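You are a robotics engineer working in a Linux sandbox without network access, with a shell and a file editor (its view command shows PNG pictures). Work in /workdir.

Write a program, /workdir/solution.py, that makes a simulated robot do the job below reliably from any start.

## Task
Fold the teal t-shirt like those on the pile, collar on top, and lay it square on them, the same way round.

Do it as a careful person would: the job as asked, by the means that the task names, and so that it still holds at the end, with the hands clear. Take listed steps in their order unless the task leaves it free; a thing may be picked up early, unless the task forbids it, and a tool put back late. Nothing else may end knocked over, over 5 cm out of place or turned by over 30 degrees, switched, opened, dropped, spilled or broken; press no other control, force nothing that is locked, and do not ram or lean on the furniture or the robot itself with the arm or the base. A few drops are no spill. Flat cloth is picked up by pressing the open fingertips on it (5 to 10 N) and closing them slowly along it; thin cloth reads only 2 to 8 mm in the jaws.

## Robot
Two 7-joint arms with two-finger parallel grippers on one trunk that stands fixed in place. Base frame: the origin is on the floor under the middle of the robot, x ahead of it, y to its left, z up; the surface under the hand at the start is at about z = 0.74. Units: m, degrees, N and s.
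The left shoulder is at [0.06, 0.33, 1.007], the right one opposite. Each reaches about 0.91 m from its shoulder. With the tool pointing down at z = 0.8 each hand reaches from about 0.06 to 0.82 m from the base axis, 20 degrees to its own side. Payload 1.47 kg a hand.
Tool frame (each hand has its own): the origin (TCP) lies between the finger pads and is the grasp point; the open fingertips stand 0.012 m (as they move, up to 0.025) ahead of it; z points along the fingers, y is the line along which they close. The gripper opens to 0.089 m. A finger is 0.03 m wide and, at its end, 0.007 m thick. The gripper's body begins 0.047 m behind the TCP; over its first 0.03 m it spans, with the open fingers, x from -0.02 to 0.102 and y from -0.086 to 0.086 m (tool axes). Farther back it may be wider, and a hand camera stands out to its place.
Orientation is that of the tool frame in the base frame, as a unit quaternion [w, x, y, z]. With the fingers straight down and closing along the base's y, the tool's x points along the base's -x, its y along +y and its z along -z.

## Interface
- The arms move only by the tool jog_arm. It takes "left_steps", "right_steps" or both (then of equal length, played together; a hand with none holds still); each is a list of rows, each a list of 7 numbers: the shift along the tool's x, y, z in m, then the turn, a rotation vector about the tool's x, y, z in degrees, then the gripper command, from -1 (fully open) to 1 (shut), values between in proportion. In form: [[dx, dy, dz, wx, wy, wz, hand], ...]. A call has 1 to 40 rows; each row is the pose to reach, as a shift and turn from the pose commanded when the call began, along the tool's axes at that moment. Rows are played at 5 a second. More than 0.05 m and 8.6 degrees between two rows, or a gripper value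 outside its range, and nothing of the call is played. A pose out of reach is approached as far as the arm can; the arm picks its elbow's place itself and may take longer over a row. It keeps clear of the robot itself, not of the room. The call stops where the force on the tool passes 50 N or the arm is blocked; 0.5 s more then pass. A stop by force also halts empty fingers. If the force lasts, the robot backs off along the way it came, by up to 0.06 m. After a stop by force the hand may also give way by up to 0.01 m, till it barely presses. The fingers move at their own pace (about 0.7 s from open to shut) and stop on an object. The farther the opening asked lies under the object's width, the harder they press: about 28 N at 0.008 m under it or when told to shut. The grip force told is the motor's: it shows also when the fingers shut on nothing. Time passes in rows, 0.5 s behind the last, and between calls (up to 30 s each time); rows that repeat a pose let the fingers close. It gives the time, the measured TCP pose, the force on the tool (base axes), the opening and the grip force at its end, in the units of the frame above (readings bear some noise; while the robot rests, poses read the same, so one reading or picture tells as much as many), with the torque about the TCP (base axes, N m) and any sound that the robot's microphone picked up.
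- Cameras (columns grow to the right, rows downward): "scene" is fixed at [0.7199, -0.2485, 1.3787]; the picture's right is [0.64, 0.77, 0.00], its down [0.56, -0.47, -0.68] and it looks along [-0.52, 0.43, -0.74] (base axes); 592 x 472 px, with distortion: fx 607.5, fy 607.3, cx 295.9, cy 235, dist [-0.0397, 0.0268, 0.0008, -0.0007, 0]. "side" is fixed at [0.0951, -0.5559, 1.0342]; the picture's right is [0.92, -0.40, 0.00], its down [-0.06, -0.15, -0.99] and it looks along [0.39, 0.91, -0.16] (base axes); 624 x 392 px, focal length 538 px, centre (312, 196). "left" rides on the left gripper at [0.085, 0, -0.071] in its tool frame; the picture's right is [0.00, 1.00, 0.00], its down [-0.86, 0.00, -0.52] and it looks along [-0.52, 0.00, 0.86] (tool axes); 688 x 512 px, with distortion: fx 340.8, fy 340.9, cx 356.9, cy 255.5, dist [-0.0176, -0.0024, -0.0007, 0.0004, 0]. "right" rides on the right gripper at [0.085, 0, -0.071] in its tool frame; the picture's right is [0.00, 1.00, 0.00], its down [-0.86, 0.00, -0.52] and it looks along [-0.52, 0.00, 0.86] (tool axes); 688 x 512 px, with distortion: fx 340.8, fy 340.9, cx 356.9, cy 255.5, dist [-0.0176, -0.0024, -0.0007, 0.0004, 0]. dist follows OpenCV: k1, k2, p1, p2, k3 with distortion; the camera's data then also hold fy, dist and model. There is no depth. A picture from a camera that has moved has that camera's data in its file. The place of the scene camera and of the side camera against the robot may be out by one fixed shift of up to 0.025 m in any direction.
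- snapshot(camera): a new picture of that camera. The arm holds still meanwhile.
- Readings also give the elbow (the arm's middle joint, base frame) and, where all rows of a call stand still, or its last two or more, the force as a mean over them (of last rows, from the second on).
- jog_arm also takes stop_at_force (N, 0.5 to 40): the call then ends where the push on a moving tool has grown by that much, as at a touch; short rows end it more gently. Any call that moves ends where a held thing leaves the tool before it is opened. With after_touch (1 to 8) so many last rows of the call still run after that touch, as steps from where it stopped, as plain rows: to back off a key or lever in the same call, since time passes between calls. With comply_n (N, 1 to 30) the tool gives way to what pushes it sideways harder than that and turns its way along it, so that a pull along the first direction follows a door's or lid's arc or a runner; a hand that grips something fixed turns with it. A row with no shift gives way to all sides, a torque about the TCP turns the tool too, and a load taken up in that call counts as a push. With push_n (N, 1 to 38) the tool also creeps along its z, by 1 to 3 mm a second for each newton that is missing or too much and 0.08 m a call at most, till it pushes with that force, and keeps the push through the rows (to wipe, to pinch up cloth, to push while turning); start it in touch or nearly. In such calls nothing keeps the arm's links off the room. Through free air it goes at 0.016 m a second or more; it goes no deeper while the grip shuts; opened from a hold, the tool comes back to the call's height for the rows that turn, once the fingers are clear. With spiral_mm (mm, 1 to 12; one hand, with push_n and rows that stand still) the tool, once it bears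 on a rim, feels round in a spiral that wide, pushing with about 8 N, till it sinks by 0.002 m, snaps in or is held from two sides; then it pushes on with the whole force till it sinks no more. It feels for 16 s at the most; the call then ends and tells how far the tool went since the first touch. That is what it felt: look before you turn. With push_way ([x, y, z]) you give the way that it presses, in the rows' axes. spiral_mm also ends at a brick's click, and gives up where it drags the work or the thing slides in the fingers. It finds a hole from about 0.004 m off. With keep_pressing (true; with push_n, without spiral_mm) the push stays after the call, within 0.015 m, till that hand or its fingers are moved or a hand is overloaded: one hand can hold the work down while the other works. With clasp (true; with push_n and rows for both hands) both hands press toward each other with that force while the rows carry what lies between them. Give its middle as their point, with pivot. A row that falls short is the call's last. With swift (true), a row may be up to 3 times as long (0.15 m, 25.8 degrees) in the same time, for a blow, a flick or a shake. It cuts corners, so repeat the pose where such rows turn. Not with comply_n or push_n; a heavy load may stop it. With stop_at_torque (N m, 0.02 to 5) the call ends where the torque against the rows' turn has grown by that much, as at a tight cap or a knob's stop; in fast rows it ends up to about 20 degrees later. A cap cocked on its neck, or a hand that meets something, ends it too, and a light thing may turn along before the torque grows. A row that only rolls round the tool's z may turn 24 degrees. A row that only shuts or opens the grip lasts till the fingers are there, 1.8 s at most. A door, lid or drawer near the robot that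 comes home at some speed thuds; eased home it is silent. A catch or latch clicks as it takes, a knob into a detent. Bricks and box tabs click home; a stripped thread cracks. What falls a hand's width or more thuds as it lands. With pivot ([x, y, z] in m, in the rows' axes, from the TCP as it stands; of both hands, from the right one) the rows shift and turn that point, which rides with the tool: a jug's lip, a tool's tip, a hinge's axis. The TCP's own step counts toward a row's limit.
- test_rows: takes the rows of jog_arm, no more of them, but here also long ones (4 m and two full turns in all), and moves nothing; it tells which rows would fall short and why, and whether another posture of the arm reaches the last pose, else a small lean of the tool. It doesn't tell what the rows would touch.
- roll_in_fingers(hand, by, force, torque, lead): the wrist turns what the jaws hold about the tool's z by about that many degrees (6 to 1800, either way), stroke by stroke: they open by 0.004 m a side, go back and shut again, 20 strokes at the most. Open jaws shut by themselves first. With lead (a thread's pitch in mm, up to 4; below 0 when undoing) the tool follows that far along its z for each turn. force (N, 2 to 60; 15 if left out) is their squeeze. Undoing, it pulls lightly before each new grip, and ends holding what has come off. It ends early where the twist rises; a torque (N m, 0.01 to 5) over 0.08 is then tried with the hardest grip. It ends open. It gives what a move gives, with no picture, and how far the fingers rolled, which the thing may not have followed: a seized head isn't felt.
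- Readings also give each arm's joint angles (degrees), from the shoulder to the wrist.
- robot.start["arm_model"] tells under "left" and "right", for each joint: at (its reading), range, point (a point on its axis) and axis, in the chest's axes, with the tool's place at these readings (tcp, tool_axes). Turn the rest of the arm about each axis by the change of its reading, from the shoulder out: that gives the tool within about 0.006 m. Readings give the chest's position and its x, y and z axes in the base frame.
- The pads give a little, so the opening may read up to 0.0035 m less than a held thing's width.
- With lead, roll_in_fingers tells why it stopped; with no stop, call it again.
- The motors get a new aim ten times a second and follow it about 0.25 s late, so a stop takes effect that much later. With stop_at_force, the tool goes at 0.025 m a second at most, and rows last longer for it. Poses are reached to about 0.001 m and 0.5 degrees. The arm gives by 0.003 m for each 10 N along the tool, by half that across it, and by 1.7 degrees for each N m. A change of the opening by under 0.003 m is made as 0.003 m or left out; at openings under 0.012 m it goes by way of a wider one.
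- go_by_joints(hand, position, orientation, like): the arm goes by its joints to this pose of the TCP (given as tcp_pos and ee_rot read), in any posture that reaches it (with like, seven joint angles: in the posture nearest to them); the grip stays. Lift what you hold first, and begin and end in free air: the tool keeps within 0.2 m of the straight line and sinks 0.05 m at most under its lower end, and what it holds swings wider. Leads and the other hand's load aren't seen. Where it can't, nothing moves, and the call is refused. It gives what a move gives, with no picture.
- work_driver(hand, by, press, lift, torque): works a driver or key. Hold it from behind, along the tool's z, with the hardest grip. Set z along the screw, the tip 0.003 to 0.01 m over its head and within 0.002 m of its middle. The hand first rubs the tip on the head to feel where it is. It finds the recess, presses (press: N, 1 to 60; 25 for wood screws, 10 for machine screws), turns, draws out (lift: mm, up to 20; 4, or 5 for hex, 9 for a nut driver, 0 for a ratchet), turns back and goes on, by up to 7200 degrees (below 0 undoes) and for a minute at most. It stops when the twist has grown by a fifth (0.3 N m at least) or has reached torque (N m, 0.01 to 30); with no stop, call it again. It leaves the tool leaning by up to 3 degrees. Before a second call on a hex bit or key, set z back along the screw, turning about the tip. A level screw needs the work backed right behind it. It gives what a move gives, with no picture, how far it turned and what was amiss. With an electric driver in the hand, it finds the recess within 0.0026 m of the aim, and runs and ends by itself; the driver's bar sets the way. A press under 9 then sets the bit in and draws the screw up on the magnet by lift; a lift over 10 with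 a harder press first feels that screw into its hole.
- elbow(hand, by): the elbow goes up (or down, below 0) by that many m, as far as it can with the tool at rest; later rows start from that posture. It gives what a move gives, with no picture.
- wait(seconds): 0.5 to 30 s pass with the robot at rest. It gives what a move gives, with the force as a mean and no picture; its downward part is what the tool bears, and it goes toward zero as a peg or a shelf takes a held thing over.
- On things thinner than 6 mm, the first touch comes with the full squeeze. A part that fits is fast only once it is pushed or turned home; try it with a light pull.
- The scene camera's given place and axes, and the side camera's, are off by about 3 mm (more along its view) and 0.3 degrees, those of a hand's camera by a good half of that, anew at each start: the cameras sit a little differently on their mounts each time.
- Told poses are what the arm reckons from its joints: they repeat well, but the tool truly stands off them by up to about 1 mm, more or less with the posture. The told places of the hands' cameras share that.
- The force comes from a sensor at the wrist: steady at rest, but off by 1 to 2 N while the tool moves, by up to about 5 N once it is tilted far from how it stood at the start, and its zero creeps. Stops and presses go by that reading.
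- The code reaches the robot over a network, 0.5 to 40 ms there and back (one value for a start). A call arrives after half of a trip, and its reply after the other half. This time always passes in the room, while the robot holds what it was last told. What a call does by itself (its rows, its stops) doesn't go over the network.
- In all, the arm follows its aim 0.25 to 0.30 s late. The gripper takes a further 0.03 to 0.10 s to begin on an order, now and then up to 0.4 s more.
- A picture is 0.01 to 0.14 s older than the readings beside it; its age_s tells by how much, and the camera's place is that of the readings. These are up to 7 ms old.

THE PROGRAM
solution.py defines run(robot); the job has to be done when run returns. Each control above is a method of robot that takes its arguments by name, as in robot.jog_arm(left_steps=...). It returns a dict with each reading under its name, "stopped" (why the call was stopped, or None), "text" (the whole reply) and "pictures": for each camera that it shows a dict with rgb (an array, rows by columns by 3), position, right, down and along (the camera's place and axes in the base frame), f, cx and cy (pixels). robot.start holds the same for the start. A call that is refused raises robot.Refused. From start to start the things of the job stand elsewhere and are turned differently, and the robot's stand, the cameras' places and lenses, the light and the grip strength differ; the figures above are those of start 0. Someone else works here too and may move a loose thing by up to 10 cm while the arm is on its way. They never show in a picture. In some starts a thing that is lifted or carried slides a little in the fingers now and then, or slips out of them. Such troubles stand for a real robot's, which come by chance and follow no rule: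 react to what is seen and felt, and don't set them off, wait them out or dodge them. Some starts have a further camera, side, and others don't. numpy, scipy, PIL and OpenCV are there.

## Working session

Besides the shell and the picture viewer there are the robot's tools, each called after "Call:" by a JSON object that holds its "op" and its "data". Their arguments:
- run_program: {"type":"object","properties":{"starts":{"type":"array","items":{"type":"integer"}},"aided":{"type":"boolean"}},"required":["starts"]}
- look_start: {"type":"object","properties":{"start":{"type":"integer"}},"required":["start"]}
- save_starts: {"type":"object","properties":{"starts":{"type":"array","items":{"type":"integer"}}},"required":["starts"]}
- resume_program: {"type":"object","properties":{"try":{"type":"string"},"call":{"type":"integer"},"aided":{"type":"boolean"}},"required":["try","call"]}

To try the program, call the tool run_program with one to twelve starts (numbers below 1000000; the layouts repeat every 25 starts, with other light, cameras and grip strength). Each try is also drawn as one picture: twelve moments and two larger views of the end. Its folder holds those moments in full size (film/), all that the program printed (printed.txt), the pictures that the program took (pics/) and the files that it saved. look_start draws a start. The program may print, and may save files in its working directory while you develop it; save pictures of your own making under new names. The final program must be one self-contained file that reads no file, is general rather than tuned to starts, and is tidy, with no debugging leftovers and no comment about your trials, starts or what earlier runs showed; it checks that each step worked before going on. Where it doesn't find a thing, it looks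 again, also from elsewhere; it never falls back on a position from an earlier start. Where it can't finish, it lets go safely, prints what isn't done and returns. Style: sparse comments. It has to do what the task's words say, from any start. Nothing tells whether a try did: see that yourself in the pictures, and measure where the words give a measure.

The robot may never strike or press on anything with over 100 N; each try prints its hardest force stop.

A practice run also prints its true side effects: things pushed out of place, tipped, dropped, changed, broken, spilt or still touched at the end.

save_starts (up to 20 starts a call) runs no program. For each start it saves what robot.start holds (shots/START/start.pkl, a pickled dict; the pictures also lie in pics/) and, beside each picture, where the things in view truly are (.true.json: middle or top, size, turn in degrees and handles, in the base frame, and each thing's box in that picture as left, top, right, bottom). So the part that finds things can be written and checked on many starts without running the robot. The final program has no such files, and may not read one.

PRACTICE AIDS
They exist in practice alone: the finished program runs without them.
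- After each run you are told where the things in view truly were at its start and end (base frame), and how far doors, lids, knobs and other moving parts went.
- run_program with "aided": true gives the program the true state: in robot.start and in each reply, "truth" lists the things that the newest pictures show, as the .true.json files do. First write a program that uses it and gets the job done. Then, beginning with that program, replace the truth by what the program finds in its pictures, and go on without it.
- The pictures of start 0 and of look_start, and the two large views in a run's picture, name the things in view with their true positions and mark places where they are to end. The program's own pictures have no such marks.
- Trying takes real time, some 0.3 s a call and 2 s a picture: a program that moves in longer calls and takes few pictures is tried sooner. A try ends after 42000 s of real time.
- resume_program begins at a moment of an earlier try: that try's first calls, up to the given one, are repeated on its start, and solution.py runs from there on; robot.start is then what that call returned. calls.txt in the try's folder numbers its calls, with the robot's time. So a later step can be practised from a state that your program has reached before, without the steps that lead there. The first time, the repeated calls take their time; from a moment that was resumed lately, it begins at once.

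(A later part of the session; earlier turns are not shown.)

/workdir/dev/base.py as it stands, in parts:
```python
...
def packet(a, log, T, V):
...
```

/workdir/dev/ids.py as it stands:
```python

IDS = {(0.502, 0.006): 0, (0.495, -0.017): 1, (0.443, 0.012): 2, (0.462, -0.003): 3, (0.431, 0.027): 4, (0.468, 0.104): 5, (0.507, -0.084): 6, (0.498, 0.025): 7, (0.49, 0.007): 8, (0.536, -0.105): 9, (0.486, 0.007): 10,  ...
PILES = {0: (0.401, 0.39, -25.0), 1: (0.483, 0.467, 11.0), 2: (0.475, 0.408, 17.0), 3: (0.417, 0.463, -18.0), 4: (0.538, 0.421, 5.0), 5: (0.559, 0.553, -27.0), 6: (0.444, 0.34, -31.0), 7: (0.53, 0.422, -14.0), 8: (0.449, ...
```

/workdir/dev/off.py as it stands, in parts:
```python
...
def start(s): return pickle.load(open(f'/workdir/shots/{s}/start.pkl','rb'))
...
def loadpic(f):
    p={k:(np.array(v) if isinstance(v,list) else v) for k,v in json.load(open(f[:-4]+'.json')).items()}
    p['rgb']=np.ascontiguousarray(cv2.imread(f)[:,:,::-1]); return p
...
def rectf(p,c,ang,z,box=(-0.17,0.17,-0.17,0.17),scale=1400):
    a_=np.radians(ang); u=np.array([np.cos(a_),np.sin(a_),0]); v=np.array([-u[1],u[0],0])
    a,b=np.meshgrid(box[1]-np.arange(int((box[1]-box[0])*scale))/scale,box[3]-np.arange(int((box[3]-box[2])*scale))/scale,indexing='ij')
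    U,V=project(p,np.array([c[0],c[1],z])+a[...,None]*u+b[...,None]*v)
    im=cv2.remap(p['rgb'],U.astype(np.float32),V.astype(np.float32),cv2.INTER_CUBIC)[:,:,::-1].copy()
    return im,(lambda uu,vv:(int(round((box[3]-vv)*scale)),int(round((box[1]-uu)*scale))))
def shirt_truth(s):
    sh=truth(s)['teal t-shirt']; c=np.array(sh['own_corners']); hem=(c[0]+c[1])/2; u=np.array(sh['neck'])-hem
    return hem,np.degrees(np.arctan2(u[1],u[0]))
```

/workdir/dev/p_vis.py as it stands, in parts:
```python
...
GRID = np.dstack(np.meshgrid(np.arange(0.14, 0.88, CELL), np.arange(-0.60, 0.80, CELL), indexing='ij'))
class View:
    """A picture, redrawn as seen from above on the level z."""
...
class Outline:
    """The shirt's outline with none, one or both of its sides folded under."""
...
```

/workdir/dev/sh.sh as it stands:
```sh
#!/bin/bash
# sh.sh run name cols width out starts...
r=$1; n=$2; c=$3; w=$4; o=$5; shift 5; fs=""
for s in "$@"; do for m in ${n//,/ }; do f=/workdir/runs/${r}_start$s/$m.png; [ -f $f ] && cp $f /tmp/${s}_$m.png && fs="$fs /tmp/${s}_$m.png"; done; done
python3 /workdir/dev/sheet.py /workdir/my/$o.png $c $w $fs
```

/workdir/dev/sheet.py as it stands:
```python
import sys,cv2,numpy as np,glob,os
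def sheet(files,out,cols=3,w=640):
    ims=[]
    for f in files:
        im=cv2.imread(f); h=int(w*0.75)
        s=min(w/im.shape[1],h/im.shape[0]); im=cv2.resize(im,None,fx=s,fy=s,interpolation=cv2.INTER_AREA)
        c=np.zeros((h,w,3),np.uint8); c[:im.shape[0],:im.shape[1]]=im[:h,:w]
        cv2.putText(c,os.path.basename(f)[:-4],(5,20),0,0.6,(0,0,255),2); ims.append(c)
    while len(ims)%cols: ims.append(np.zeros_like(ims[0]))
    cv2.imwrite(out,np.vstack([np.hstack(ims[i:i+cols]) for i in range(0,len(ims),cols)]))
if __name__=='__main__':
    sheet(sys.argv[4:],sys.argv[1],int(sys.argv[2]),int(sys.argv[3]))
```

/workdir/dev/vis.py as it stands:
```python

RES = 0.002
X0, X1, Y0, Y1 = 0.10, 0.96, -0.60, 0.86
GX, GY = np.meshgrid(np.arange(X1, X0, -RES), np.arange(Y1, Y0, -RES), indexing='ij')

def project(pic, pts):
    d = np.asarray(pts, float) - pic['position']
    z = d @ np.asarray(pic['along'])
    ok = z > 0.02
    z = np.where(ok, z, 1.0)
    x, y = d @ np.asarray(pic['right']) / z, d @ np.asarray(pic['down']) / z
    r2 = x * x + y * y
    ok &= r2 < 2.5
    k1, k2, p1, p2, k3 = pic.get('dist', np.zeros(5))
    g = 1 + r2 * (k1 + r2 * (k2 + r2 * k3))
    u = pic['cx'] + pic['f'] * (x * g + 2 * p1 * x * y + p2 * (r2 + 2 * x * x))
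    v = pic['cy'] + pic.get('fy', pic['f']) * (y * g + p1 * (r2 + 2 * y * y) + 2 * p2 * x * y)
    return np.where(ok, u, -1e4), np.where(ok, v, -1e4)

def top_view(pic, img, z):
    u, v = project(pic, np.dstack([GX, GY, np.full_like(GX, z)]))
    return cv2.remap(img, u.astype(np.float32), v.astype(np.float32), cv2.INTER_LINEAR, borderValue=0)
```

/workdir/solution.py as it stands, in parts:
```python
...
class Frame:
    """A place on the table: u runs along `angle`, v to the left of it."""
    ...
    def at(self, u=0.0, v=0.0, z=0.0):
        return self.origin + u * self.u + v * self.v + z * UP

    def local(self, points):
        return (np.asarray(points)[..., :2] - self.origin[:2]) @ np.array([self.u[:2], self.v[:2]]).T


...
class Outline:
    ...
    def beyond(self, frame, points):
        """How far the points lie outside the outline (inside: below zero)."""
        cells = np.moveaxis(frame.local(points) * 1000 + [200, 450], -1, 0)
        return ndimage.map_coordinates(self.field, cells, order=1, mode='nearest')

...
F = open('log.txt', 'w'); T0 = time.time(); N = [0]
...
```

```bash
cd /workdir; cat > dev/mock.py <<'E'
import os,sys,types
exec(open('/workdir/dev/off.py').read()); exec(open('/workdir/dev/ids.py').read())
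os.makedirs('/tmp/mock',exist_ok=True); os.chdir('/tmp/mock')
S={}; exec(open('/workdir/solution.py').read(),S); Frame=S['Frame']
hem,a=shirt_truth(0)
TS,_=rectf(loadpic('/workdir/runs/011_start0/s_right.png'),hem,a,0.744,(-0.01,0.46,-0.27,0.27),1000)
TP,_=rectf(loadpic('/workdir/runs/011_start0/p_left.png'),PILES[0][:2],PILES[0][2],0.772,(-0.115,0.115,-0.09,0.09),1000)
class Mock:
    class Refused(Exception): pass
    def __init__(s,k,events=None):
        s.start=dict(start(k)); s.r={x:v for x,v in s.start.items() if x!='pictures'}
        h,a=shirt_truth(k); s.shirt=Frame([*h[:2],0.744],a); s.folds=0; s.pile=Frame([*PILES.get(k,(0.45,0.3,0))[:2],0.772],PILES.get(k,(0,0,0))[2])
        s.O=[S['Outline'](i) for i in range(3)]; s.n=0; s.events=events or {}; s.held=False; s.packet=None
    def P(s,h): return np.array(s.r[h+'_tcp_pos']),Rot.from_quat(np.roll(s.r[h+'_ee_rot'],-1))
    def tip(s,h): p,r=s.P(h); return p+r.apply([0,0,0.025])
    def tick(s):
        s.n+=1
        if s.n in s.events: s.events[s.n](s)
        s.r=dict(s.r,clock=float(s.n),stopped=None,text='clock')
    def jog_arm(s,left_steps=None,right_steps=None,**kw):
        s.tick()
        if left_steps and right_steps: assert len(left_steps)==len(right_steps)
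        for h,rows in (('left',left_steps),('right',right_steps)):
            if not rows: continue
            assert 1<=len(rows)<=40
            R=np.array([[0]*7]+rows); assert np.linalg.norm(np.diff(R[:,:3],axis=0),axis=1).max()<=0.05; assert abs(R[:,6]).max()<=1
            rr=Rot.from_rotvec(R[:,3:6],degrees=True); assert np.degrees((rr[:-1].inv()*rr[1:]).magnitude()).max()<=8.6
            p,r=s.P(h); p=p+r.apply(R[-1,:3]); r=r*rr[-1]; w=(1-R[-1,6])/2*0.089
            if s.held and R[1:,6].min()<0.9 and h=='left':
                s.held=False; l,g=s.tip('left'),s.tip('right'); ang=np.degrees(np.arctan2(*(g-l)[1::-1])); c=(l+g)/2; c[2]=0.744
                d=np.degrees(np.arctan2(S['CREASE_V'][0]-S['CREASE_V'][1],0.38)); V=sum(S['CREASE_V'])/2
                if s.folds==0: s.shirt=Frame(Frame(c,ang-d).at(-0.21,V-0.02),ang-d)
                if s.folds==1: s.shirt=Frame(Frame(c,ang+d).at(-0.21,-V+0.02),ang+d)
                if s.folds==2: s.packet=Frame(Frame([*c[:2],0.793],ang+90).at(0.085),ang+90)
                s.folds+=1
            if 'push_n' in kw and w==0: s.held=True
            s.r[h+'_tcp_pos']=p.tolist(); s.r[h+'_ee_rot']=np.roll(r.as_quat(),1).tolist(); s.r[h+'_opening']=max(w,0.005 if s.held else 0)
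        return s.r
    def go_by_joints(s,hand,position,orientation,like=None):
        s.tick(); s.r[hand+'_tcp_pos']=position; s.r[hand+'_ee_rot']=orientation; return s.r
    def test_rows(s,**k): return {'text':'every row is in reach'}
    def snapshot(s,camera):
        if camera not in ('left','right'): raise s.Refused()
        p,r=s.P(camera); e=p+r.apply([0.085,0,-0.071]); ax=[r.apply(x) for x in ([0,1,0],[-0.856,0,-0.517],[-0.517,0,0.856])]
        c,w=np.meshgrid(np.arange(688),np.arange(512)); d=((c-344)/340)[...,None]*ax[0]+((w-256)/340)[...,None]*ax[1]+ax[2]
        img=np.full((512,688,3),170,np.uint8)
        def paint(F,T,u1,v1,O=None):
            X=e+d*((F.origin[2]-e[2])/np.minimum(d[...,2],-1e-3))[...,None]; uv=F.local(X)
            i,j=(u1-uv[...,0])*1000,(v1-uv[...,1])*1000; m=(i>0)&(i<T.shape[0]-1)&(j>0)&(j<T.shape[1]-1)
            if O: m&=O.beyond(F,X)<0
            img[m]=cv2.remap(T,j.astype(np.float32),i.astype(np.float32),cv2.INTER_LINEAR)[m][:,::-1]
        if s.folds<3 and not s.held: paint(s.shirt,TS,0.46,0.27,s.O[s.folds])
        paint(s.pile,TP,0.115,0.09)
        if s.packet: paint(s.packet,TP,0.115,0.09)
        return dict(s.r,pictures={camera:dict(rgb=img,position=e,right=ax[0],down=ax[1],along=ax[2],f=340.,cx=344.,cy=256.)})
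def go(k,events=None):
    m=Mock(k,events); S['run'](m)
    print(k,'calls',m.n,'folds',m.folds,'packet',m.packet and (np.round(m.pile.local(m.packet.origin),4),round((m.packet.angle-m.pile.angle+180)%360-180,1)))
if __name__=='__main__':
    for k in map(int,sys.argv[1:]): go(k)
E
python3 dev/mock.py 0 5 9 12; cut -c1-130 /tmp/mock/log.txt | tail -24
```

```text
0 calls 29 folds 3 packet (array([-0.0022,  0.0018]), 0.3)
5 calls 29 folds 3 packet (array([-0.0022,  0.0018]), 0.3)
9 calls 29 folds 3 packet (array([-0.0022,  0.0018]), 0.3)
12 calls 29 folds 3 packet (array([-0.0022,  0.0018]), 0.3)
pinched   t=  6.0 [   8] () | (0.3094 -0.2156 0.7708) o0.0050 g0 F0 40,-12,-1,111,-0,81,-141 | (0.6894 -0.2088 0.7708) o0.0050 g0 
carry     t=  7.0 [   8] (True) | (0.6905 0.0902 1.1117) o0.0050 g0 F0 40,-12,-1,111,-0,81,-141 | (0.7045 -0.2895 1.1117) o0.0050 
carry     t=  8.0 [   8] (True) | (0.3765 0.0912 0.7721) o0.0050 g0 F0 40,-12,-1,111,-0,81,-141 | (0.3905 -0.2886 0.7721) o0.0050 
released  t=  9.0 [   8] () | (0.3630 0.0907 0.8428) o0.0500 g0 F0 40,-12,-1,111,-0,81,-141 | (0.3770 -0.2891 0.8428) o0.0500 g0 F
recognise t= 10.0 [   8] ((0.0050 1 F(0.4535 0.1110 0.7450 -90.1))) | (0.4530 0.0589 1.0516) o0.0890 g0 F0 40,-12,-1,111,-0,81,-14
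low       t= 12.0 [   8] (0.0060) | (0.5435 0.0908 0.7718) o0.0500 g0 F0 40,-12,-1,111,-0,81,-141 | (0.5291 -0.2889 0.7718) o0.050
pinched   t= 13.0 [   8] () | (0.5435 0.0908 0.7718) o0.0050 g0 F0 40,-12,-1,111,-0,81,-141 | (0.5291 -0.2889 0.7718) o0.0050 g0 F
carry     t= 14.0 [   8] (True) | (0.5650 0.0900 0.7731) o0.0050 g0 F0 40,-12,-1,111,-0,81,-141 | (0.5506 -0.2897 0.7731) o0.0050 
released  t= 15.0 [   8] () | (0.5785 0.0895 0.8428) o0.0500 g0 F0 40,-12,-1,111,-0,81,-141 | (0.5641 -0.2902 0.8428) o0.0500 g0 F
recognise t= 16.0 [   9] ((0.0079 2 F(0.4885 0.1113 0.7450 -90.1))) | (0.4885 0.0591 1.0566) o0.0890 g0 F0 40,-12,-1,111,-0,81,-14
pile      t= 18.0 [   9] ((0.4073 0.3027 0.7719) F(0.4478 0.3009 0.7820 0.3)) | (0.5900 0.3047 1.0718) o0.0890 g0 F0 40,-12,-1,111
low       t= 22.0 [   9] (0.0000) | (0.5476 -0.0988 0.7792) o0.0600 g0 F0 40,-12,-1,111,-0,81,-141 | (0.4126 -0.0987 0.7803) o0.06
pinched   t= 23.0 [   9] () | (0.5476 -0.0988 0.7792) o0.0050 g0 F0 40,-12,-1,111,-0,81,-141 | (0.4126 -0.0987 0.7803) o0.0050 g0 
grips     t= 23.0 [   9] (((0.0541 0.0000) (-0.0603 0.0058))) | (0.5476 -0.0988 0.7792) o0.0050 g0 F0 40,-12,-1,111,-0,81,-141 | (
carry     t= 24.0 [   9] (True) | (0.5577 -0.0745 1.0041) o0.0050 g0 F0 40,-12,-1,111,-0,81,-141 | (0.4226 -0.0753 1.0052) o0.0050
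pic hang  t= 24.0 [   9] () | (0.5577 -0.0745 1.0041) o0.0050 g0 F0 40,-12,-1,111,-0,81,-141 | (0.4226 -0.0753 1.0052) o0.0050 g0 
carry     t= 25.0 [   9] (True) | (0.5692 0.1763 1.0536) o0.0050 g0 F0 40,-12,-1,111,-0,81,-141 | (0.5339 0.0460 1.0543) o0.0050 g
pic mid   t= 25.0 [   9] () | (0.5692 0.1763 1.0536) o0.0050 g0 F0 40,-12,-1,111,-0,81,-141 | (0.5339 0.0460 1.0543) o0.0050 g0 F0
tilt      t= 25.0 [   9] (25 0) | (0.5692 0.1763 1.0536) o0.0050 g0 F0 40,-12,-1,111,-0,81,-141 | (0.5339 0.0460 1.0543) o0.0050 g
carry     t= 26.0 [   9] (True) | (0.5391 0.3646 1.0550) o0.0050 g0 F0 40,-12,-1,111,-0,81,-141 | (0.5398 0.2296 1.0557) o0.0050 g
pic over  t= 26.0 [   9] () | (0.5391 0.3646 1.0550) o0.0050 g0 F0 40,-12,-1,111,-0,81,-141 | (0.5398 0.2296 1.0557) o0.0050 g0 F0
carry     t= 27.0 [   9] (True) | (0.3574 0.3638 0.8259) o0.0050 g0 F0 40,-12,-1,111,-0,81,-141 | (0.3581 0.2288 0.8269) o0.0050 g
pic laid  t= 27.0 [   9] () | (0.3574 0.3638 0.8259) o0.0050 g0 F0 40,-12,-1,111,-0,81,-141 | (0.3581 0.2288 0.8269) o0.0050 g0 F0
pic end   t= 29.0 [   9] () | (0.4476 0.3350 1.0133) o0.0890 g0 F0 40,-12,-1,111,-0,81,-141 | (0.4000 -0.2000 0.9750) o0.0000 g0 F
```

Call:
{"op": "run_program", "data": {"starts": [0,2,3,4,6,7,9,11,12,18,20,21], "aided": true}}

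```text
start 0: the program ran to its end; ended at 174 s after 107 calls; force stops 0; side effects: none; picture: runs/012_start0/film.png
truly, at the start (base frame, m): teal t-shirt middle [0.502, 0.006, 0.742], its own corners (two of the hem, then the upper outer ends) [[0.274, 0.177, 0.742], [0.267, -0.156, 0.742], [0.611, -0.249, 0.743], [0.622, 0.255, 0.743]], the middle of its top edge [0.705, 0.001, 0.742], 100% lying open; folded teal t-shirt middle [0.401, 0.39, 0.771], turned -115.0 degrees; folded teal t-shirt middle [0.4, 0.399, 0.75], turned -117.0 degrees; steriliser tin middle [0.413, -0.405, 0.765], turned -90.0 degrees
truly, at the end (base frame, m): teal t-shirt middle [0.48, -0.024, 0.748], its own corners (two of the hem, then the upper outer ends) [[0.507, 0.21, 0.742], [0.447, 0.206, 0.742], [0.498, -0.132, 0.752], [0.44, -0.124, 0.745]], the middle of its top edge [0.489, -0.224, 0.742], 50% lying open; folded teal t-shirt middle [0.401, 0.39, 0.771], turned -115.0 degrees; steriliser tin middle [0.413, -0.405, 0.765], turned -90.0 degrees; folded teal t-shirt middle [0.4, 0.399, 0.75], turned -117.0 degrees
Not done: the shirt could not be folded

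start 2: the program ran to its end; ended at 185 s after 107 calls; force stops 0; side effects: none; picture: runs/012_start2/film.png
truly, at the start (base frame, m): teal t-shirt middle [0.443, 0.012, 0.742], its own corners (two of the hem, then the upper outer ends) [[0.207, 0.171, 0.742], [0.217, -0.162, 0.742], [0.565, -0.237, 0.743], [0.55, 0.268, 0.743]], the middle of its top edge [0.646, 0.018, 0.742], 100% lying open; steriliser tin middle [0.413, -0.405, 0.765], turned -90.0 degrees; folded teal t-shirt middle [0.475, 0.408, 0.771], turned -73.0 degrees; folded teal t-shirt middle [0.473, 0.415, 0.75], turned -75.0 degrees
truly, at the end (base frame, m): teal t-shirt middle [0.486, -0.025, 0.748], its own corners (two of the hem, then the upper outer ends) [[0.518, 0.198, 0.744], [0.461, 0.202, 0.742], [0.556, -0.125, 0.741], [0.463, -0.132, 0.745]], the middle of its top edge [0.488, -0.22, 0.742], 48% lying open; steriliser tin middle [0.413, -0.405, 0.765], turned -90.0 degrees; folded teal t-shirt middle [0.475, 0.408, 0.771], turned -73.0 degrees; folded teal t-shirt middle [0.473, 0.415, 0.75], turned -75.0 degrees
Not done: the shirt could not be folded

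start 3: the program ran to its end; ended at 182 s after 107 calls; force stops 0; side effects: none; picture: runs/012_start3/film.png
truly, at the start (base frame, m): teal t-shirt middle [0.462, -0.003, 0.742], its own corners (two of the hem, then the upper outer ends) [[0.225, 0.155, 0.742], [0.237, -0.178, 0.742], [0.586, -0.251, 0.743], [0.565, 0.252, 0.743]], the middle of its top edge [0.665, 0.005, 0.742], 100% lying open; steriliser tin middle [0.413, -0.405, 0.765], turned -90.0 degrees; folded teal t-shirt middle [0.417, 0.463, 0.771], turned -108.0 degrees; folded teal t-shirt middle [0.415, 0.468, 0.75], turned -111.0 degrees
truly, at the end (base frame, m): teal t-shirt middle [0.481, -0.019, 0.747], its own corners (two of the hem, then the upper outer ends) [[0.521, 0.216, 0.742], [0.426, 0.208, 0.742], [0.56, -0.12, 0.741], [0.454, -0.116, 0.745]], the middle of its top edge [0.486, -0.219, 0.742], 51% lying open; steriliser tin middle [0.413, -0.405, 0.765], turned -90.0 degrees
Not done: the shirt could not be folded

start 4: the program ran to its end; ended at 185 s after 107 calls; force stops 0; side effects: none; picture: runs/012_start4/film.png
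truly, at the start (base frame, m): teal t-shirt middle [0.431, 0.027, 0.742], its own corners (two of the hem, then the upper outer ends) [[0.199, 0.193, 0.742], [0.2, -0.14, 0.742], [0.547, -0.225, 0.743], [0.545, 0.279, 0.743]], the middle of its top edge [0.634, 0.027, 0.742], 100% lying open; steriliser tin middle [0.413, -0.405, 0.765], turned -90.0 degrees; folded teal t-shirt middle [0.538, 0.421, 0.771], turned -85.0 degrees; folded teal t-shirt middle [0.539, 0.427, 0.75], turned -88.0 degrees
truly, at the end (base frame, m): teal t-shirt middle [0.486, -0.023, 0.747], its own corners (two of the hem, then the upper outer ends) [[0.525, 0.206, 0.742], [0.464, 0.206, 0.742], [0.566, -0.126, 0.742], [0.454, -0.12, 0.745]], the middle of its top edge [0.48, -0.222, 0.742], 49% lying open; steriliser tin middle [0.413, -0.405, 0.765], turned -90.0 degrees; folded teal t-shirt middle [0.538, 0.421, 0.771], turned -85.0 degrees
Not done: the shirt could not be folded

start 6: the program ran to its end; ended at 176 s after 107 calls; force stops 0; side effects: none; picture: runs/012_start6/film.png
truly, at the start (base frame, m): teal t-shirt middle [0.507, -0.084, 0.742], its own corners (two of the hem, then the upper outer ends) [[0.271, 0.075, 0.742], [0.281, -0.258, 0.742], [0.629, -0.333, 0.743], [0.613, 0.172, 0.743]], the middle of its top edge [0.71, -0.078, 0.742], 100% lying open; folded teal t-shirt middle [0.444, 0.34, 0.771], turned -121.0 degrees; folded teal t-shirt middle [0.442, 0.348, 0.75], turned -123.0 degrees; steriliser tin middle [0.413, -0.505, 0.765], turned -90.0 degrees
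truly, at the end (base frame, m): teal t-shirt middle [0.488, -0.08, 0.748], its own corners (two of the hem, then the upper outer ends) [[0.534, 0.151, 0.742], [0.464, 0.152, 0.742], [0.534, -0.166, 0.753], [0.454, -0.181, 0.745]], the middle of its top edge [0.484, -0.28, 0.742], 50% lying open; folded teal t-shirt middle [0.444, 0.34, 0.771], turned -121.0 degrees; folded teal t-shirt middle [0.442, 0.348, 0.75], turned -123.0 degrees
Not done: the shirt could not be folded

start 7: the program ran to its end; ended at 101 s after 54 calls; force stops 0; side effects: none; picture: runs/012_start7/film.png
truly, at the start (base frame, m): teal t-shirt middle [0.498, 0.025, 0.742], its own corners (two of the hem, then the upper outer ends) [[0.28, 0.209, 0.742], [0.254, -0.123, 0.742], [0.593, -0.235, 0.743], [0.632, 0.268, 0.743]], the middle of its top edge [0.7, 0.01, 0.742], 100% lying open; steriliser tin middle [0.413, -0.405, 0.765], turned -90.0 degrees; folded teal t-shirt middle [0.53, 0.422, 0.771], turned -104.0 degrees; folded teal t-shirt middle [0.528, 0.424, 0.75], turned -106.0 degrees
truly, at the end (base frame, m): teal t-shirt middle [0.524, 0.43, 0.795], its own corners (two of the hem, then the upper outer ends) [[0.612, 0.431, 0.79], [0.606, 0.362, 0.791], [0.581, 0.443, 0.802], [0.578, 0.377, 0.799]], the middle of its top edge [0.629, 0.411, 0.783], 27% lying open; folded teal t-shirt middle [0.53, 0.422, 0.771], turned -104.0 degrees; folded teal t-shirt middle [0.528, 0.424, 0.75], turned -106.0 degrees; steriliser tin middle [0.413, -0.405, 0.765], turned -90.0 degrees

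start 9: the program ran to its end; ended at 183 s after 107 calls; force stops 0; side effects: none; picture: runs/012_start9/film.png
truly, at the start (base frame, m): teal t-shirt middle [0.536, -0.105, 0.742], its own corners (two of the hem, then the upper outer ends) [[0.319, 0.08, 0.742], [0.292, -0.252, 0.742], [0.63, -0.365, 0.743], [0.671, 0.137, 0.743]], the middle of its top edge [0.738, -0.121, 0.742], 100% lying open; folded teal t-shirt middle [0.422, 0.32, 0.771], turned -88.0 degrees; folded teal t-shirt middle [0.42, 0.324, 0.75], turned -90.0 degrees; steriliser tin middle [0.463, -0.505, 0.765], turned -90.0 degrees
truly, at the end (base frame, m): teal t-shirt middle [0.476, -0.094, 0.749], its own corners (two of the hem, then the upper outer ends) [[0.507, 0.138, 0.742], [0.457, 0.135, 0.742], [0.456, -0.199, 0.748], [0.49, -0.203, 0.755]], the middle of its top edge [0.485, -0.289, 0.742], 47% lying open; folded teal t-shirt middle [0.422, 0.32, 0.771], turned -88.0 degrees; folded teal t-shirt middle [0.42, 0.324, 0.75], turned -90.0 degrees
Not done: the shirt could not be folded

start 11: the program ran to its end; ended at 182 s after 109 calls; force stops 0; side effects: none; picture: runs/012_start11/film.png
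truly, at the start (base frame, m): teal t-shirt middle [0.467, 0.108, 0.742], its own corners (two of the hem, then the upper outer ends) [[0.22, 0.249, 0.742], [0.254, -0.082, 0.742], [0.607, -0.131, 0.743], [0.555, 0.37, 0.743]], the middle of its top edge [0.669, 0.128, 0.742], 100% lying open; folded teal t-shirt middle [0.373, 0.534, 0.771], turned -97.0 degrees; folded teal t-shirt middle [0.371, 0.532, 0.75], turned -100.0 degrees; steriliser tin middle [0.413, -0.305, 0.765], turned -90.0 degrees
truly, at the end (base frame, m): teal t-shirt middle [0.487, 0.059, 0.748], its own corners (two of the hem, then the upper outer ends) [[0.521, 0.291, 0.742], [0.444, 0.284, 0.742], [0.563, -0.035, 0.741], [0.452, -0.047, 0.745]], the middle of its top edge [0.487, -0.142, 0.742], 49% lying open; steriliser tin middle [0.413, -0.305, 0.765], turned -90.0 degrees
Not done: the shirt could not be folded

start 12: the program ran to its end; ended at 186 s after 107 calls; force stops 0; side effects: none; picture: runs/012_start12/film.png
truly, at the start (base frame, m): teal t-shirt middle [0.524, -0.123, 0.742], its own corners (two of the hem, then the upper outer ends) [[0.296, 0.048, 0.742], [0.289, -0.285, 0.742], [0.633, -0.378, 0.743], [0.644, 0.126, 0.743]], the middle of its top edge [0.727, -0.128, 0.742], 100% lying open; steriliser tin middle [0.463, -0.505, 0.765], turned -90.0 degrees
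truly, at the end (base frame, m): teal t-shirt middle [0.478, -0.112, 0.748], its own corners (two of the hem, then the upper outer ends) [[0.525, 0.118, 0.742], [0.459, 0.117, 0.742], [0.431, -0.199, 0.755], [0.473, -0.215, 0.751]], the middle of its top edge [0.48, -0.312, 0.742], 48% lying open; steriliser tin middle [0.463, -0.505, 0.765], turned -90.0 degrees
Not done: the shirt could not be folded

start 18: the program ran to its end; ended at 169 s after 107 calls; force stops 0; side effects: none; picture: runs/012_start18/film.png
truly, at the start (base frame, m): teal t-shirt middle [0.456, 0.045, 0.742], its own corners (two of the hem, then the upper outer ends) [[0.223, 0.21, 0.742], [0.226, -0.123, 0.742], [0.573, -0.206, 0.743], [0.569, 0.298, 0.743]], the middle of its top edge [0.659, 0.046, 0.742], 100% lying open; folded teal t-shirt middle [0.471, 0.528, 0.771], turned -100.0 degrees; folded teal t-shirt middle [0.47, 0.527, 0.75], turned -103.0 degrees; steriliser tin middle [0.413, -0.355, 0.765], turned -90.0 degrees
truly, at the end (base frame, m): teal t-shirt middle [0.481, -0.004, 0.747], its own corners (two of the hem, then the upper outer ends) [[0.518, 0.23, 0.742], [0.444, 0.225, 0.742], [0.565, -0.096, 0.743], [0.451, -0.103, 0.745]], the middle of its top edge [0.486, -0.205, 0.742], 49% lying open; steriliser tin middle [0.413, -0.355, 0.765], turned -90.0 degrees
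Not done: the shirt could not be folded

start 20: the program ran to its end; ended at 182 s after 107 calls; force stops 0; side effects: none; picture: runs/012_start20/film.png
truly, at the start (base frame, m): teal t-shirt middle [0.468, -0.003, 0.742], its own corners (two of the hem, then the upper outer ends) [[0.244, 0.173, 0.742], [0.23, -0.16, 0.742], [0.572, -0.26, 0.743], [0.593, 0.244, 0.743]], the middle of its top edge [0.671, -0.012, 0.742], 100% lying open; folded teal t-shirt middle [0.556, 0.397, 0.771], turned -71.0 degrees; folded teal t-shirt middle [0.554, 0.403, 0.75], turned -73.0 degrees; steriliser tin middle [0.413, -0.405, 0.765], turned -90.0 degrees
truly, at the end (base frame, m): teal t-shirt middle [0.483, -0.019, 0.748], its own corners (two of the hem, then the upper outer ends) [[0.515, 0.214, 0.742], [0.455, 0.209, 0.741], [0.562, -0.125, 0.742], [0.457, -0.121, 0.745]], the middle of its top edge [0.484, -0.218, 0.742], 48% lying open; folded teal t-shirt middle [0.556, 0.397, 0.771], turned -71.0 degrees; folded teal t-shirt middle [0.554, 0.403, 0.75], turned -73.0 degrees; steriliser tin middle [0.413, -0.405, 0.765], turned -90.0 degrees
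Not done: the shirt could not be folded

start 21: the program ran to its end; ended at 174 s after 107 calls; force stops 0; side effects: none; picture: runs/012_start21/film.png
truly, at the start (base frame, m): teal t-shirt middle [0.504, 0.041, 0.742], its own corners (two of the hem, then the upper outer ends) [[0.278, 0.215, 0.742], [0.267, -0.118, 0.742], [0.61, -0.215, 0.742], [0.627, 0.289, 0.743]], the middle of its top edge [0.707, 0.034, 0.742], 100% lying open; folded teal t-shirt middle [0.511, 0.407, 0.771], turned -79.0 degrees; folded teal t-shirt middle [0.511, 0.416, 0.75], turned -82.0 degrees; steriliser tin middle [0.413, -0.405, 0.765], turned -90.0 degrees
truly, at the end (base frame, m): teal t-shirt middle [0.488, -0.011, 0.747], its own corners (two of the hem, then the upper outer ends) [[0.522, 0.221, 0.742], [0.467, 0.219, 0.742], [0.562, -0.118, 0.741], [0.452, -0.119, 0.745]], the middle of its top edge [0.486, -0.21, 0.742], 48% lying open; folded teal t-shirt middle [0.511, 0.407, 0.771], turned -79.0 degrees; folded teal t-shirt middle [0.511, 0.416, 0.75], turned -82.0 degrees; steriliser tin middle [0.413, -0.405, 0.765], turned -90.0 degrees
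Not done: the shirt could not be folded
```

```bash
cd /workdir; cut -c1-200 runs/012_start0/log.txt | grep -v truth | head -24; for s in 2 3 4 6 7 9 11 12 18 20 21; do echo -n "$s: "; grep -E '^(low|recognise)' runs/012_start$s/log.txt | head -6 | sed -E 's/^([a-z]{3})[a-z]* .*\] \(+([0-9.]+).*/\1 \2/' | tr '\n' ' '; echo; done; ls runs/012_start0/pics | head -40 | tr '\n' ' '
```

```text
variant {}
recognise t=  1.7 [   4] ((0.0000 0 F(0.2669 0.0071 0.7450 -1.0))) | (0.3547 0.2700 1.1817) o0.0888 g0 F0 36,-31,-15,108,-8,102,-159 | (0.3551 -0.1499 1.1813) o0.0888 g0 F1 50,-22,-14,102,-5,99,-143
low       t= 11.4 [  17] (0.0070) | (0.2859 -0.0825 0.7705) o0.0496 g0 F1 31,22,29,128,-19,34,76 | (0.6651 -0.0764 0.7710) o0.0496 g0 F1 -2,57,38,74,-36,61,-140
pinched   t= 19.7 [ 231] () | (0.2871 -0.0838 0.7671) o0.0048 g6 F7 32,23,29,128,-20,33,76 | (0.6658 -0.0751 0.7669) o0.0048 g9 F7 -2,57,37,75,-36,60,-140
carry     t= 26.9 [ 324] (True) | (0.6899 0.1875 1.1099) o0.0048 g6 F1 22,12,-8,90,-9,50,-69 | (0.7071 -0.1906 1.1069) o0.0045 g8 F1 -10,16,29,86,-18,51,-69
carry     t= 31.7 [ 488] (True) | (0.3771 0.1914 0.7722) o0.0053 g7 F1 20,-1,-1,162,-48,8,-23 | (0.3903 -0.1905 0.7719) o0.0048 g8 F2 -11,1,28,160,-46,6,-30
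released  t= 34.2 [ 530] () | (0.3640 0.1903 0.8423) o0.0504 g0 F1 38,-14,-14,154,-5,40,-60 | (0.3778 -0.1903 0.8426) o0.0501 g0 F0 2,-12,22,152,8,39,-74
recognise t= 36.0 [ 536] ((0.0000 1 F(0.4527 0.2064 0.7400 -89.4))) | (0.4523 0.1585 1.0519) o0.0888 g0 F0 40,-15,-21,120,9,69,-73 | (0.4536 -0.1576 1.0514) o0.0888 g0 F0 3,-14,12,119,18,72,-81
low       t= 39.4 [ 553] (0.0068) | (0.5424 0.1868 0.7726) o0.0501 g0 F0 36,25,-20,121,15,36,-86 | (0.5328 -0.1932 0.7727) o0.0504 g0 F1 5,22,11,124,-7,34,-67
pinched   t= 47.7 [ 962] () | (0.5437 0.1859 0.7668) o0.0053 g6 F7 36,26,-20,121,15,35,-86 | (0.5342 -0.1923 0.7669) o0.0039 g28 F7 5,23,11,124,-8,33,-67
carry     t= 53.7 [1224] (True) | (0.5632 0.1870 0.7696) o0.0053 g6 F2 32,38,-20,98,18,62,-88 | (0.5526 -0.1939 0.7693) o0.0039 g28 F2 4,34,11,102,-3,58,-72
released  t= 55.1 [1266] () | (0.5772 0.1861 0.8409) o0.0501 g0 F1 37,23,-24,111,12,48,-84 | (0.5674 -0.1940 0.8420) o0.0501 g0 F1 5,20,11,114,-5,47,-70
recognise t= 56.9 [1272] ((0.0000 2 F(0.4803 0.2019 0.7400 -89.5))) | (0.4881 0.1540 1.0528) o0.0888 g0 F1 38,-8,-21,113,12,70,-76 | (0.4906 -0.1609 1.0516) o0.0888 g0 F1 0,-7,13,112,17,72,-82
pile      t= 61.1 [1279] ((0.3676 0.4039 0.7743) F(0.4028 0.3858 0.7820 -24.3)) | (0.5907 0.4076 1.0718) o0.0888 g0 F0 23,18,-44,82,22,88,-111 | (0.4912 -0.1615 1.0517) o0.0888 g0 F1 0,-7,13,112,17,72
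low       t= 72.9 [1314] (0.0855) | (0.5415 -0.0076 0.7792) o0.0596 g0 F0 36,43,-4,85,11,63,27 | (0.4062 -0.0089 0.7800) o0.0599 g0 F1 -2,24,53,138,-99,44,130
recognise t= 77.9 [1370] ((0.0000 2 F(0.4801 0.2011 0.7400 -89.5))) | (0.4872 0.1544 1.0514) o0.0888 g0 F1 22,-8,-5,113,14,70,-78 | (0.4906 -0.1615 1.0524) o0.0888 g0 F1 41,-8,-25,113,12,70,-78
pile      t= 81.3 [1376] ((0.3674 0.4051 0.7715) F(0.4038 0.3865 0.7820 -24.3)) | (0.5905 0.4083 1.0714) o0.0888 g0 F0 6,15,-23,83,15,87,-107 | (0.4903 -0.1608 1.0521) o0.0888 g0 F1 41,-8,-25,113,12,7
low       t= 92.1 [1416] (0.0943) | (0.5425 -0.0085 0.7801) o0.0596 g0 F1 36,43,-5,85,11,63,28 | (0.4062 -0.0095 0.7801) o0.0605 g0 F0 -2,24,52,138,-98,44,131
recognise t= 98.6 [1467] ((0.0000 2 F(0.4798 0.2007 0.7400 -89.4))) | (0.4890 0.1547 1.0512) o0.0888 g0 F0 21,-7,-6,113,15,70,-78 | (0.4899 -0.1621 1.0511) o0.0865 g0 F1 41,-8,-25,113,12,70,-78
pile      t=102.0 [1472] ((0.3665 0.4054 0.7691) F(0.4039 0.3864 0.7820 -24.2)) | (0.5904 0.4069 1.0722) o0.0888 g0 F0 6,14,-23,83,15,87,-107 | (0.4898 -0.1622 1.0510) o0.0865 g0 F1 41,-8,-25,113,12,7
low       t=113.2 [1527] (0.0903) | (0.5416 -0.0083 0.7790) o0.0599 g0 F1 36,43,-4,85,11,62,28 | (0.4059 -0.0099 0.7796) o0.0605 g0 F0 -2,24,52,138,-98,43,130
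recognise t=118.4 [1577] ((0.0000 2 F(0.4797 0.2008 0.7400 -89.5))) | (0.4898 0.1552 1.0510) o0.0888 g0 F0 21,-7,-5,113,15,71,-78 | (0.4914 -0.1610 1.0515) o0.0888 g0 F0 41,-7,-25,112,12,71,-78
pile      t=121.9 [1582] ((0.3682 0.4043 0.7766) F(0.4023 0.3866 0.7820 -24.3)) | (0.5908 0.4074 1.0719) o0.0888 g0 F0 6,14,-22,83,15,87,-107 | (0.4913 -0.1612 1.0516) o0.0888 g0 F1 41,-7,-25,112,12,7
low       t=132.7 [1618] (0.0911) | (0.5418 -0.0091 0.7800) o0.0596 g0 F0 35,43,-3,85,10,63,28 | (0.4051 -0.0094 0.7813) o0.0599 g0 F0 -2,24,52,138,-98,43,130
2: rec 0.0000 low 0.0066 rec 0.0000 low 0.0061 rec 0.0008 low 0.0717 
3: rec 0.0000 low 0.0064 rec 0.0024 low 0.0077 rec 0.0010 low 0.0927 
4: rec 0.0000 low 0.0086 rec 0.0006 low 0.0069 rec 0.0000 low 0.0890 
6: rec 0.0000 low 0.0076 rec 0.0000 low 0.0055 rec 0.0018 low 0.0831 
7: rec 0.0000 low 0.0046 rec 0.0016 low 0.0045 rec 0.0058 low 0.0266 
9: rec 0.0000 low 0.0066 rec 0.0000 low 0.0068 rec 0.0000 low 0.0975 
11: rec 0.0000 low 0.0060 rec 0.0046 low 0.0064 rec 0.0009 low 0.0810 
12: rec 0.0000 low 0.0066 rec 0.0025 low 0.0069 rec 0.0000 low 0.0524 
18: rec 0.0000 low 0.0072 rec 0.0027 low 0.0120 rec 0.0000 low 0.0814 
20: rec 0.0000 low 0.0058 rec 0.0019 low 0.0063 rec 0.0004 low 0.0814 
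21: rec 0.0000 low 0.0064 rec 0.0017 low 0.0064 rec 0.0009 low 0.0708 
000_left.json 000_left.png 000_right.json 000_right.png 000_scene.json 000_scene.png 000_side.json 000_side.png 002_left.json 002_left.png 003_right.json 003_right.png 009_left.json 009_left.png 010_right.json 010_right.png 019_left.json 019_left.png 020_right.json 020_right.png 024_left.json 024_left.png 025_right.json 025_right.png 032_left.json 032_left.png 033_right.json 033_right.png 036_left.json 036_left.png 038_left.json 038_left.png 045_left.json 045_left.png 046_right.json 046_right.png 050_left.json 050_left.png 051_right.json 051_right.png 
```

```bash
cd /workdir; cut -c1-260 runs/012_start7/log.txt | tail -22
```

```text
released  t= 56.7 [1268] () | (0.5764 0.1883 0.8420) o0.0497 g0 F1 45,25,-33,111,17,50,-85 | (0.5820 -0.1926 0.8418) o0.0497 g0 F1 9,22,6,110,-3,48,-74
recognise t= 59.2 [1273] ((0.0058 2 F(0.4827 0.2063 0.7450 -89.1))) | (0.4897 0.1550 1.0563) o0.0887 g0 F1 48,-8,-30,112,10,70,-74 | (0.4951 -0.1607 1.0565) o0.0887 g0 F1 5,-6,9,111,16,72,-82
   truth recognise {"centre": [0.49, -0.02, 0.747], "top_z": 0.764, "corners": [[0.407, -0.21, 0.751], [0.546, -0.235, 0.745], [0.569, 0.209, 0.746], [0.394, 0.208, 0.742]], "own_corners": [[0.501, 0.209, 0.742], [0.451, 0.21, 0.741], [0.559, -0.128, 0.741], [
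pile      t= 63.5 [1280] ((0.4910 0.4308 0.7713) F(0.5301 0.4193 0.7820 -13.4)) | (0.6109 0.4342 1.0726) o0.0887 g0 F0 22,27,-52,73,30,94,-117 | (0.4953 -0.1607 1.0556) o0.0887 g0 F1 5,-6,9,111,16,72,-82
low       t= 75.9 [1323] (0.0266) | (0.5442 -0.0026 0.7766) o0.0700 g0 F1 35,43,-4,85,11,62,27 | (0.4109 -0.0041 0.7784) o0.0700 g0 F1 -1,26,52,137,-99,44,130
pinched   t= 80.3 [1679] () | (0.5438 -0.0034 0.7707) o0.0085 g21 F7 35,44,-4,86,11,60,27 | (0.4209 -0.0031 0.7722) o0.0065 g23 F8 -0,28,50,135,-101,45,130
grips     t= 80.3 [1679] (((0.0526 0.0000) (-0.0497 0.0064))) | (0.5438 -0.0034 0.7707) o0.0085 g21 F7 35,44,-4,86,11,60,27 | (0.4209 -0.0031 0.7722) o0.0065 g23 F8 -0,28,50,135,-101,45,130
carry     t= 82.8 [1999] (True) | (0.5534 0.0213 0.9982) o0.0085 g20 F1 28,27,-2,75,15,85,23 | (0.4304 0.0178 1.0011) o0.0065 g22 F0 -6,-8,59,125,-38,48,73
pic hang  t= 82.8 [1999] () | (0.5534 0.0213 0.9982) o0.0085 g20 F1 28,27,-2,75,15,85,23 | (0.4304 0.0178 1.0011) o0.0065 g22 F0 -6,-8,59,125,-38,48,73
   truth hang {"centre": [0.501, 0.016, 0.896], "top_z": 1.01, "corners": [[0.417, -0.038, 0.815], [0.581, -0.025, 0.802], [0.574, 0.052, 0.794], [0.444, 0.07, 0.799]], "own_corners": [[0.521, 0.043, 0.79], [0.464, 0.027, 0.783], [0.531, 0.028, 0.84], [0.462, 
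carry     t= 87.2 [2159] (True) | (0.5696 0.2691 1.0537) o0.0079 g19 F1 16,-3,-15,110,16,62,68 | (0.5359 0.1505 1.0544) o0.0065 g22 F0 -18,35,74,101,-54,32,-3
pic mid   t= 87.2 [2159] () | (0.5696 0.2691 1.0537) o0.0079 g19 F1 16,-3,-15,110,16,62,68 | (0.5359 0.1505 1.0544) o0.0065 g22 F0 -18,35,74,101,-54,32,-3
   truth mid {"centre": [0.565, 0.217, 0.951], "top_z": 1.064, "corners": [[0.597, 0.127, 0.87], [0.634, 0.284, 0.861], [0.553, 0.299, 0.849], [0.502, 0.173, 0.85]], "own_corners": [[0.55, 0.241, 0.844], [0.548, 0.181, 0.836], [0.566, 0.248, 0.893], [0.564, 0.
tilt      t= 87.2 [2164] (40 0) | (0.5696 0.2691 1.0537) o0.0079 g19 F1 16,-3,-15,110,16,62,68 | (0.5359 0.1505 1.0544) o0.0065 g22 F0 -18,35,74,101,-54,32,-3
carry     t= 89.5 [2229] (True) | (0.6339 0.4587 1.0549) o0.0079 g19 F1 1,14,-24,91,29,70,43 | (0.6006 0.3399 1.0521) o0.0059 g22 F1 37,63,47,39,-72,44,-12
pic over  t= 89.5 [2229] () | (0.6339 0.4587 1.0549) o0.0079 g19 F1 1,14,-24,91,29,70,43 | (0.6006 0.3399 1.0521) o0.0059 g22 F1 37,63,47,39,-72,44,-12
   truth over {"centre": [0.636, 0.406, 0.952], "top_z": 1.062, "corners": [[0.671, 0.317, 0.874], [0.704, 0.478, 0.866], [0.625, 0.49, 0.851], [0.578, 0.353, 0.848]], "own_corners": [[0.618, 0.434, 0.846], [0.624, 0.368, 0.837], [0.634, 0.436, 0.895], [0.636,
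carry     t= 93.9 [2320] (True) | (0.4564 0.4987 0.8266) o0.0079 g20 F1 -3,7,-26,135,31,42,22 | (0.4308 0.3809 0.8278) o0.0059 g22 F0 35,67,46,67,-80,30,24
pic laid  t= 93.9 [2320] () | (0.4564 0.4987 0.8266) o0.0079 g20 F1 -3,7,-26,135,31,42,22 | (0.4308 0.3809 0.8278) o0.0059 g22 F0 35,67,46,67,-80,30,24
   truth laid {"centre": [0.524, 0.43, 0.797], "top_z": 0.837, "corners": [[0.599, 0.319, 0.798], [0.638, 0.506, 0.796], [0.46, 0.522, 0.807], [0.43, 0.373, 0.818]], "own_corners": [[0.61, 0.432, 0.793], [0.605, 0.364, 0.792], [0.578, 0.443, 0.803], [0.578, 0.
pic end   t=100.5 [2345] () | (0.5381 0.4517 1.0135) o0.0887 g0 F1 1,13,-26,94,21,87,48 | (0.4030 -0.1990 0.9752) o0.0000 g22 F1 -79,54,120,132,-45,84,-30
   truth end {"centre": [0.524, 0.43, 0.795], "top_z": 0.818, "corners": [[0.6, 0.318, 0.797], [0.641, 0.505, 0.79], [0.445, 0.526, 0.801], [0.415, 0.371, 0.791]], "own_corners": [[0.612, 0.431, 0.79], [0.606, 0.362, 0.791], [0.581, 0.443, 0.802], [0.578, 0.37
```

```bash
cd /workdir; cat > /tmp/v.py <<'E'
exec(open('/workdir/dev/off.py').read()); exec(open('/workdir/dev/ids.py').read())
for f in ('p_head','p_arms','p_vis'): exec(open(f'/workdir/dev/{f}.py').read())
O=Outline(2); Fr=Frame((0.4803,0.2019,0.74),-89.5); ims=[]
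for n in ('045_left','046_right','032_left','033_right'):
    p=loadpic(f'/workdir/runs/012_start0/pics/{n}.png'); v=View(p,0.745); b=O.beyond(Fr,GRID)
    im=np.zeros(GRID.shape[:2]+(3,),np.uint8); im[v.seen]=40; im[v.cloth]=(120,120,0); im[v.bare]=(200,200,200); im[v.bare&(b<-0.015)]=(0,0,255); im[v.cloth&(b>0.015)&(b<0.06)]=(0,255,255); im[abs(b)<0.0015]=(255,0,255)
    im=im[60:300,140:460][::-1,::-1]
    ims.append(np.vstack([cv2.resize(p['rgb'][:,:,::-1],(480,360)),cv2.resize(im,(480,360),interpolation=cv2.INTER_NEAREST)]))
cv2.imwrite('/workdir/my/a2.png',np.hstack(ims))
E
python3 /tmp/v.py; dev/sh.sh 012 mid_left,mid_right,over_left,over_right,over_side,end_left 3 560 a1 7
```

```text
(no output)
```

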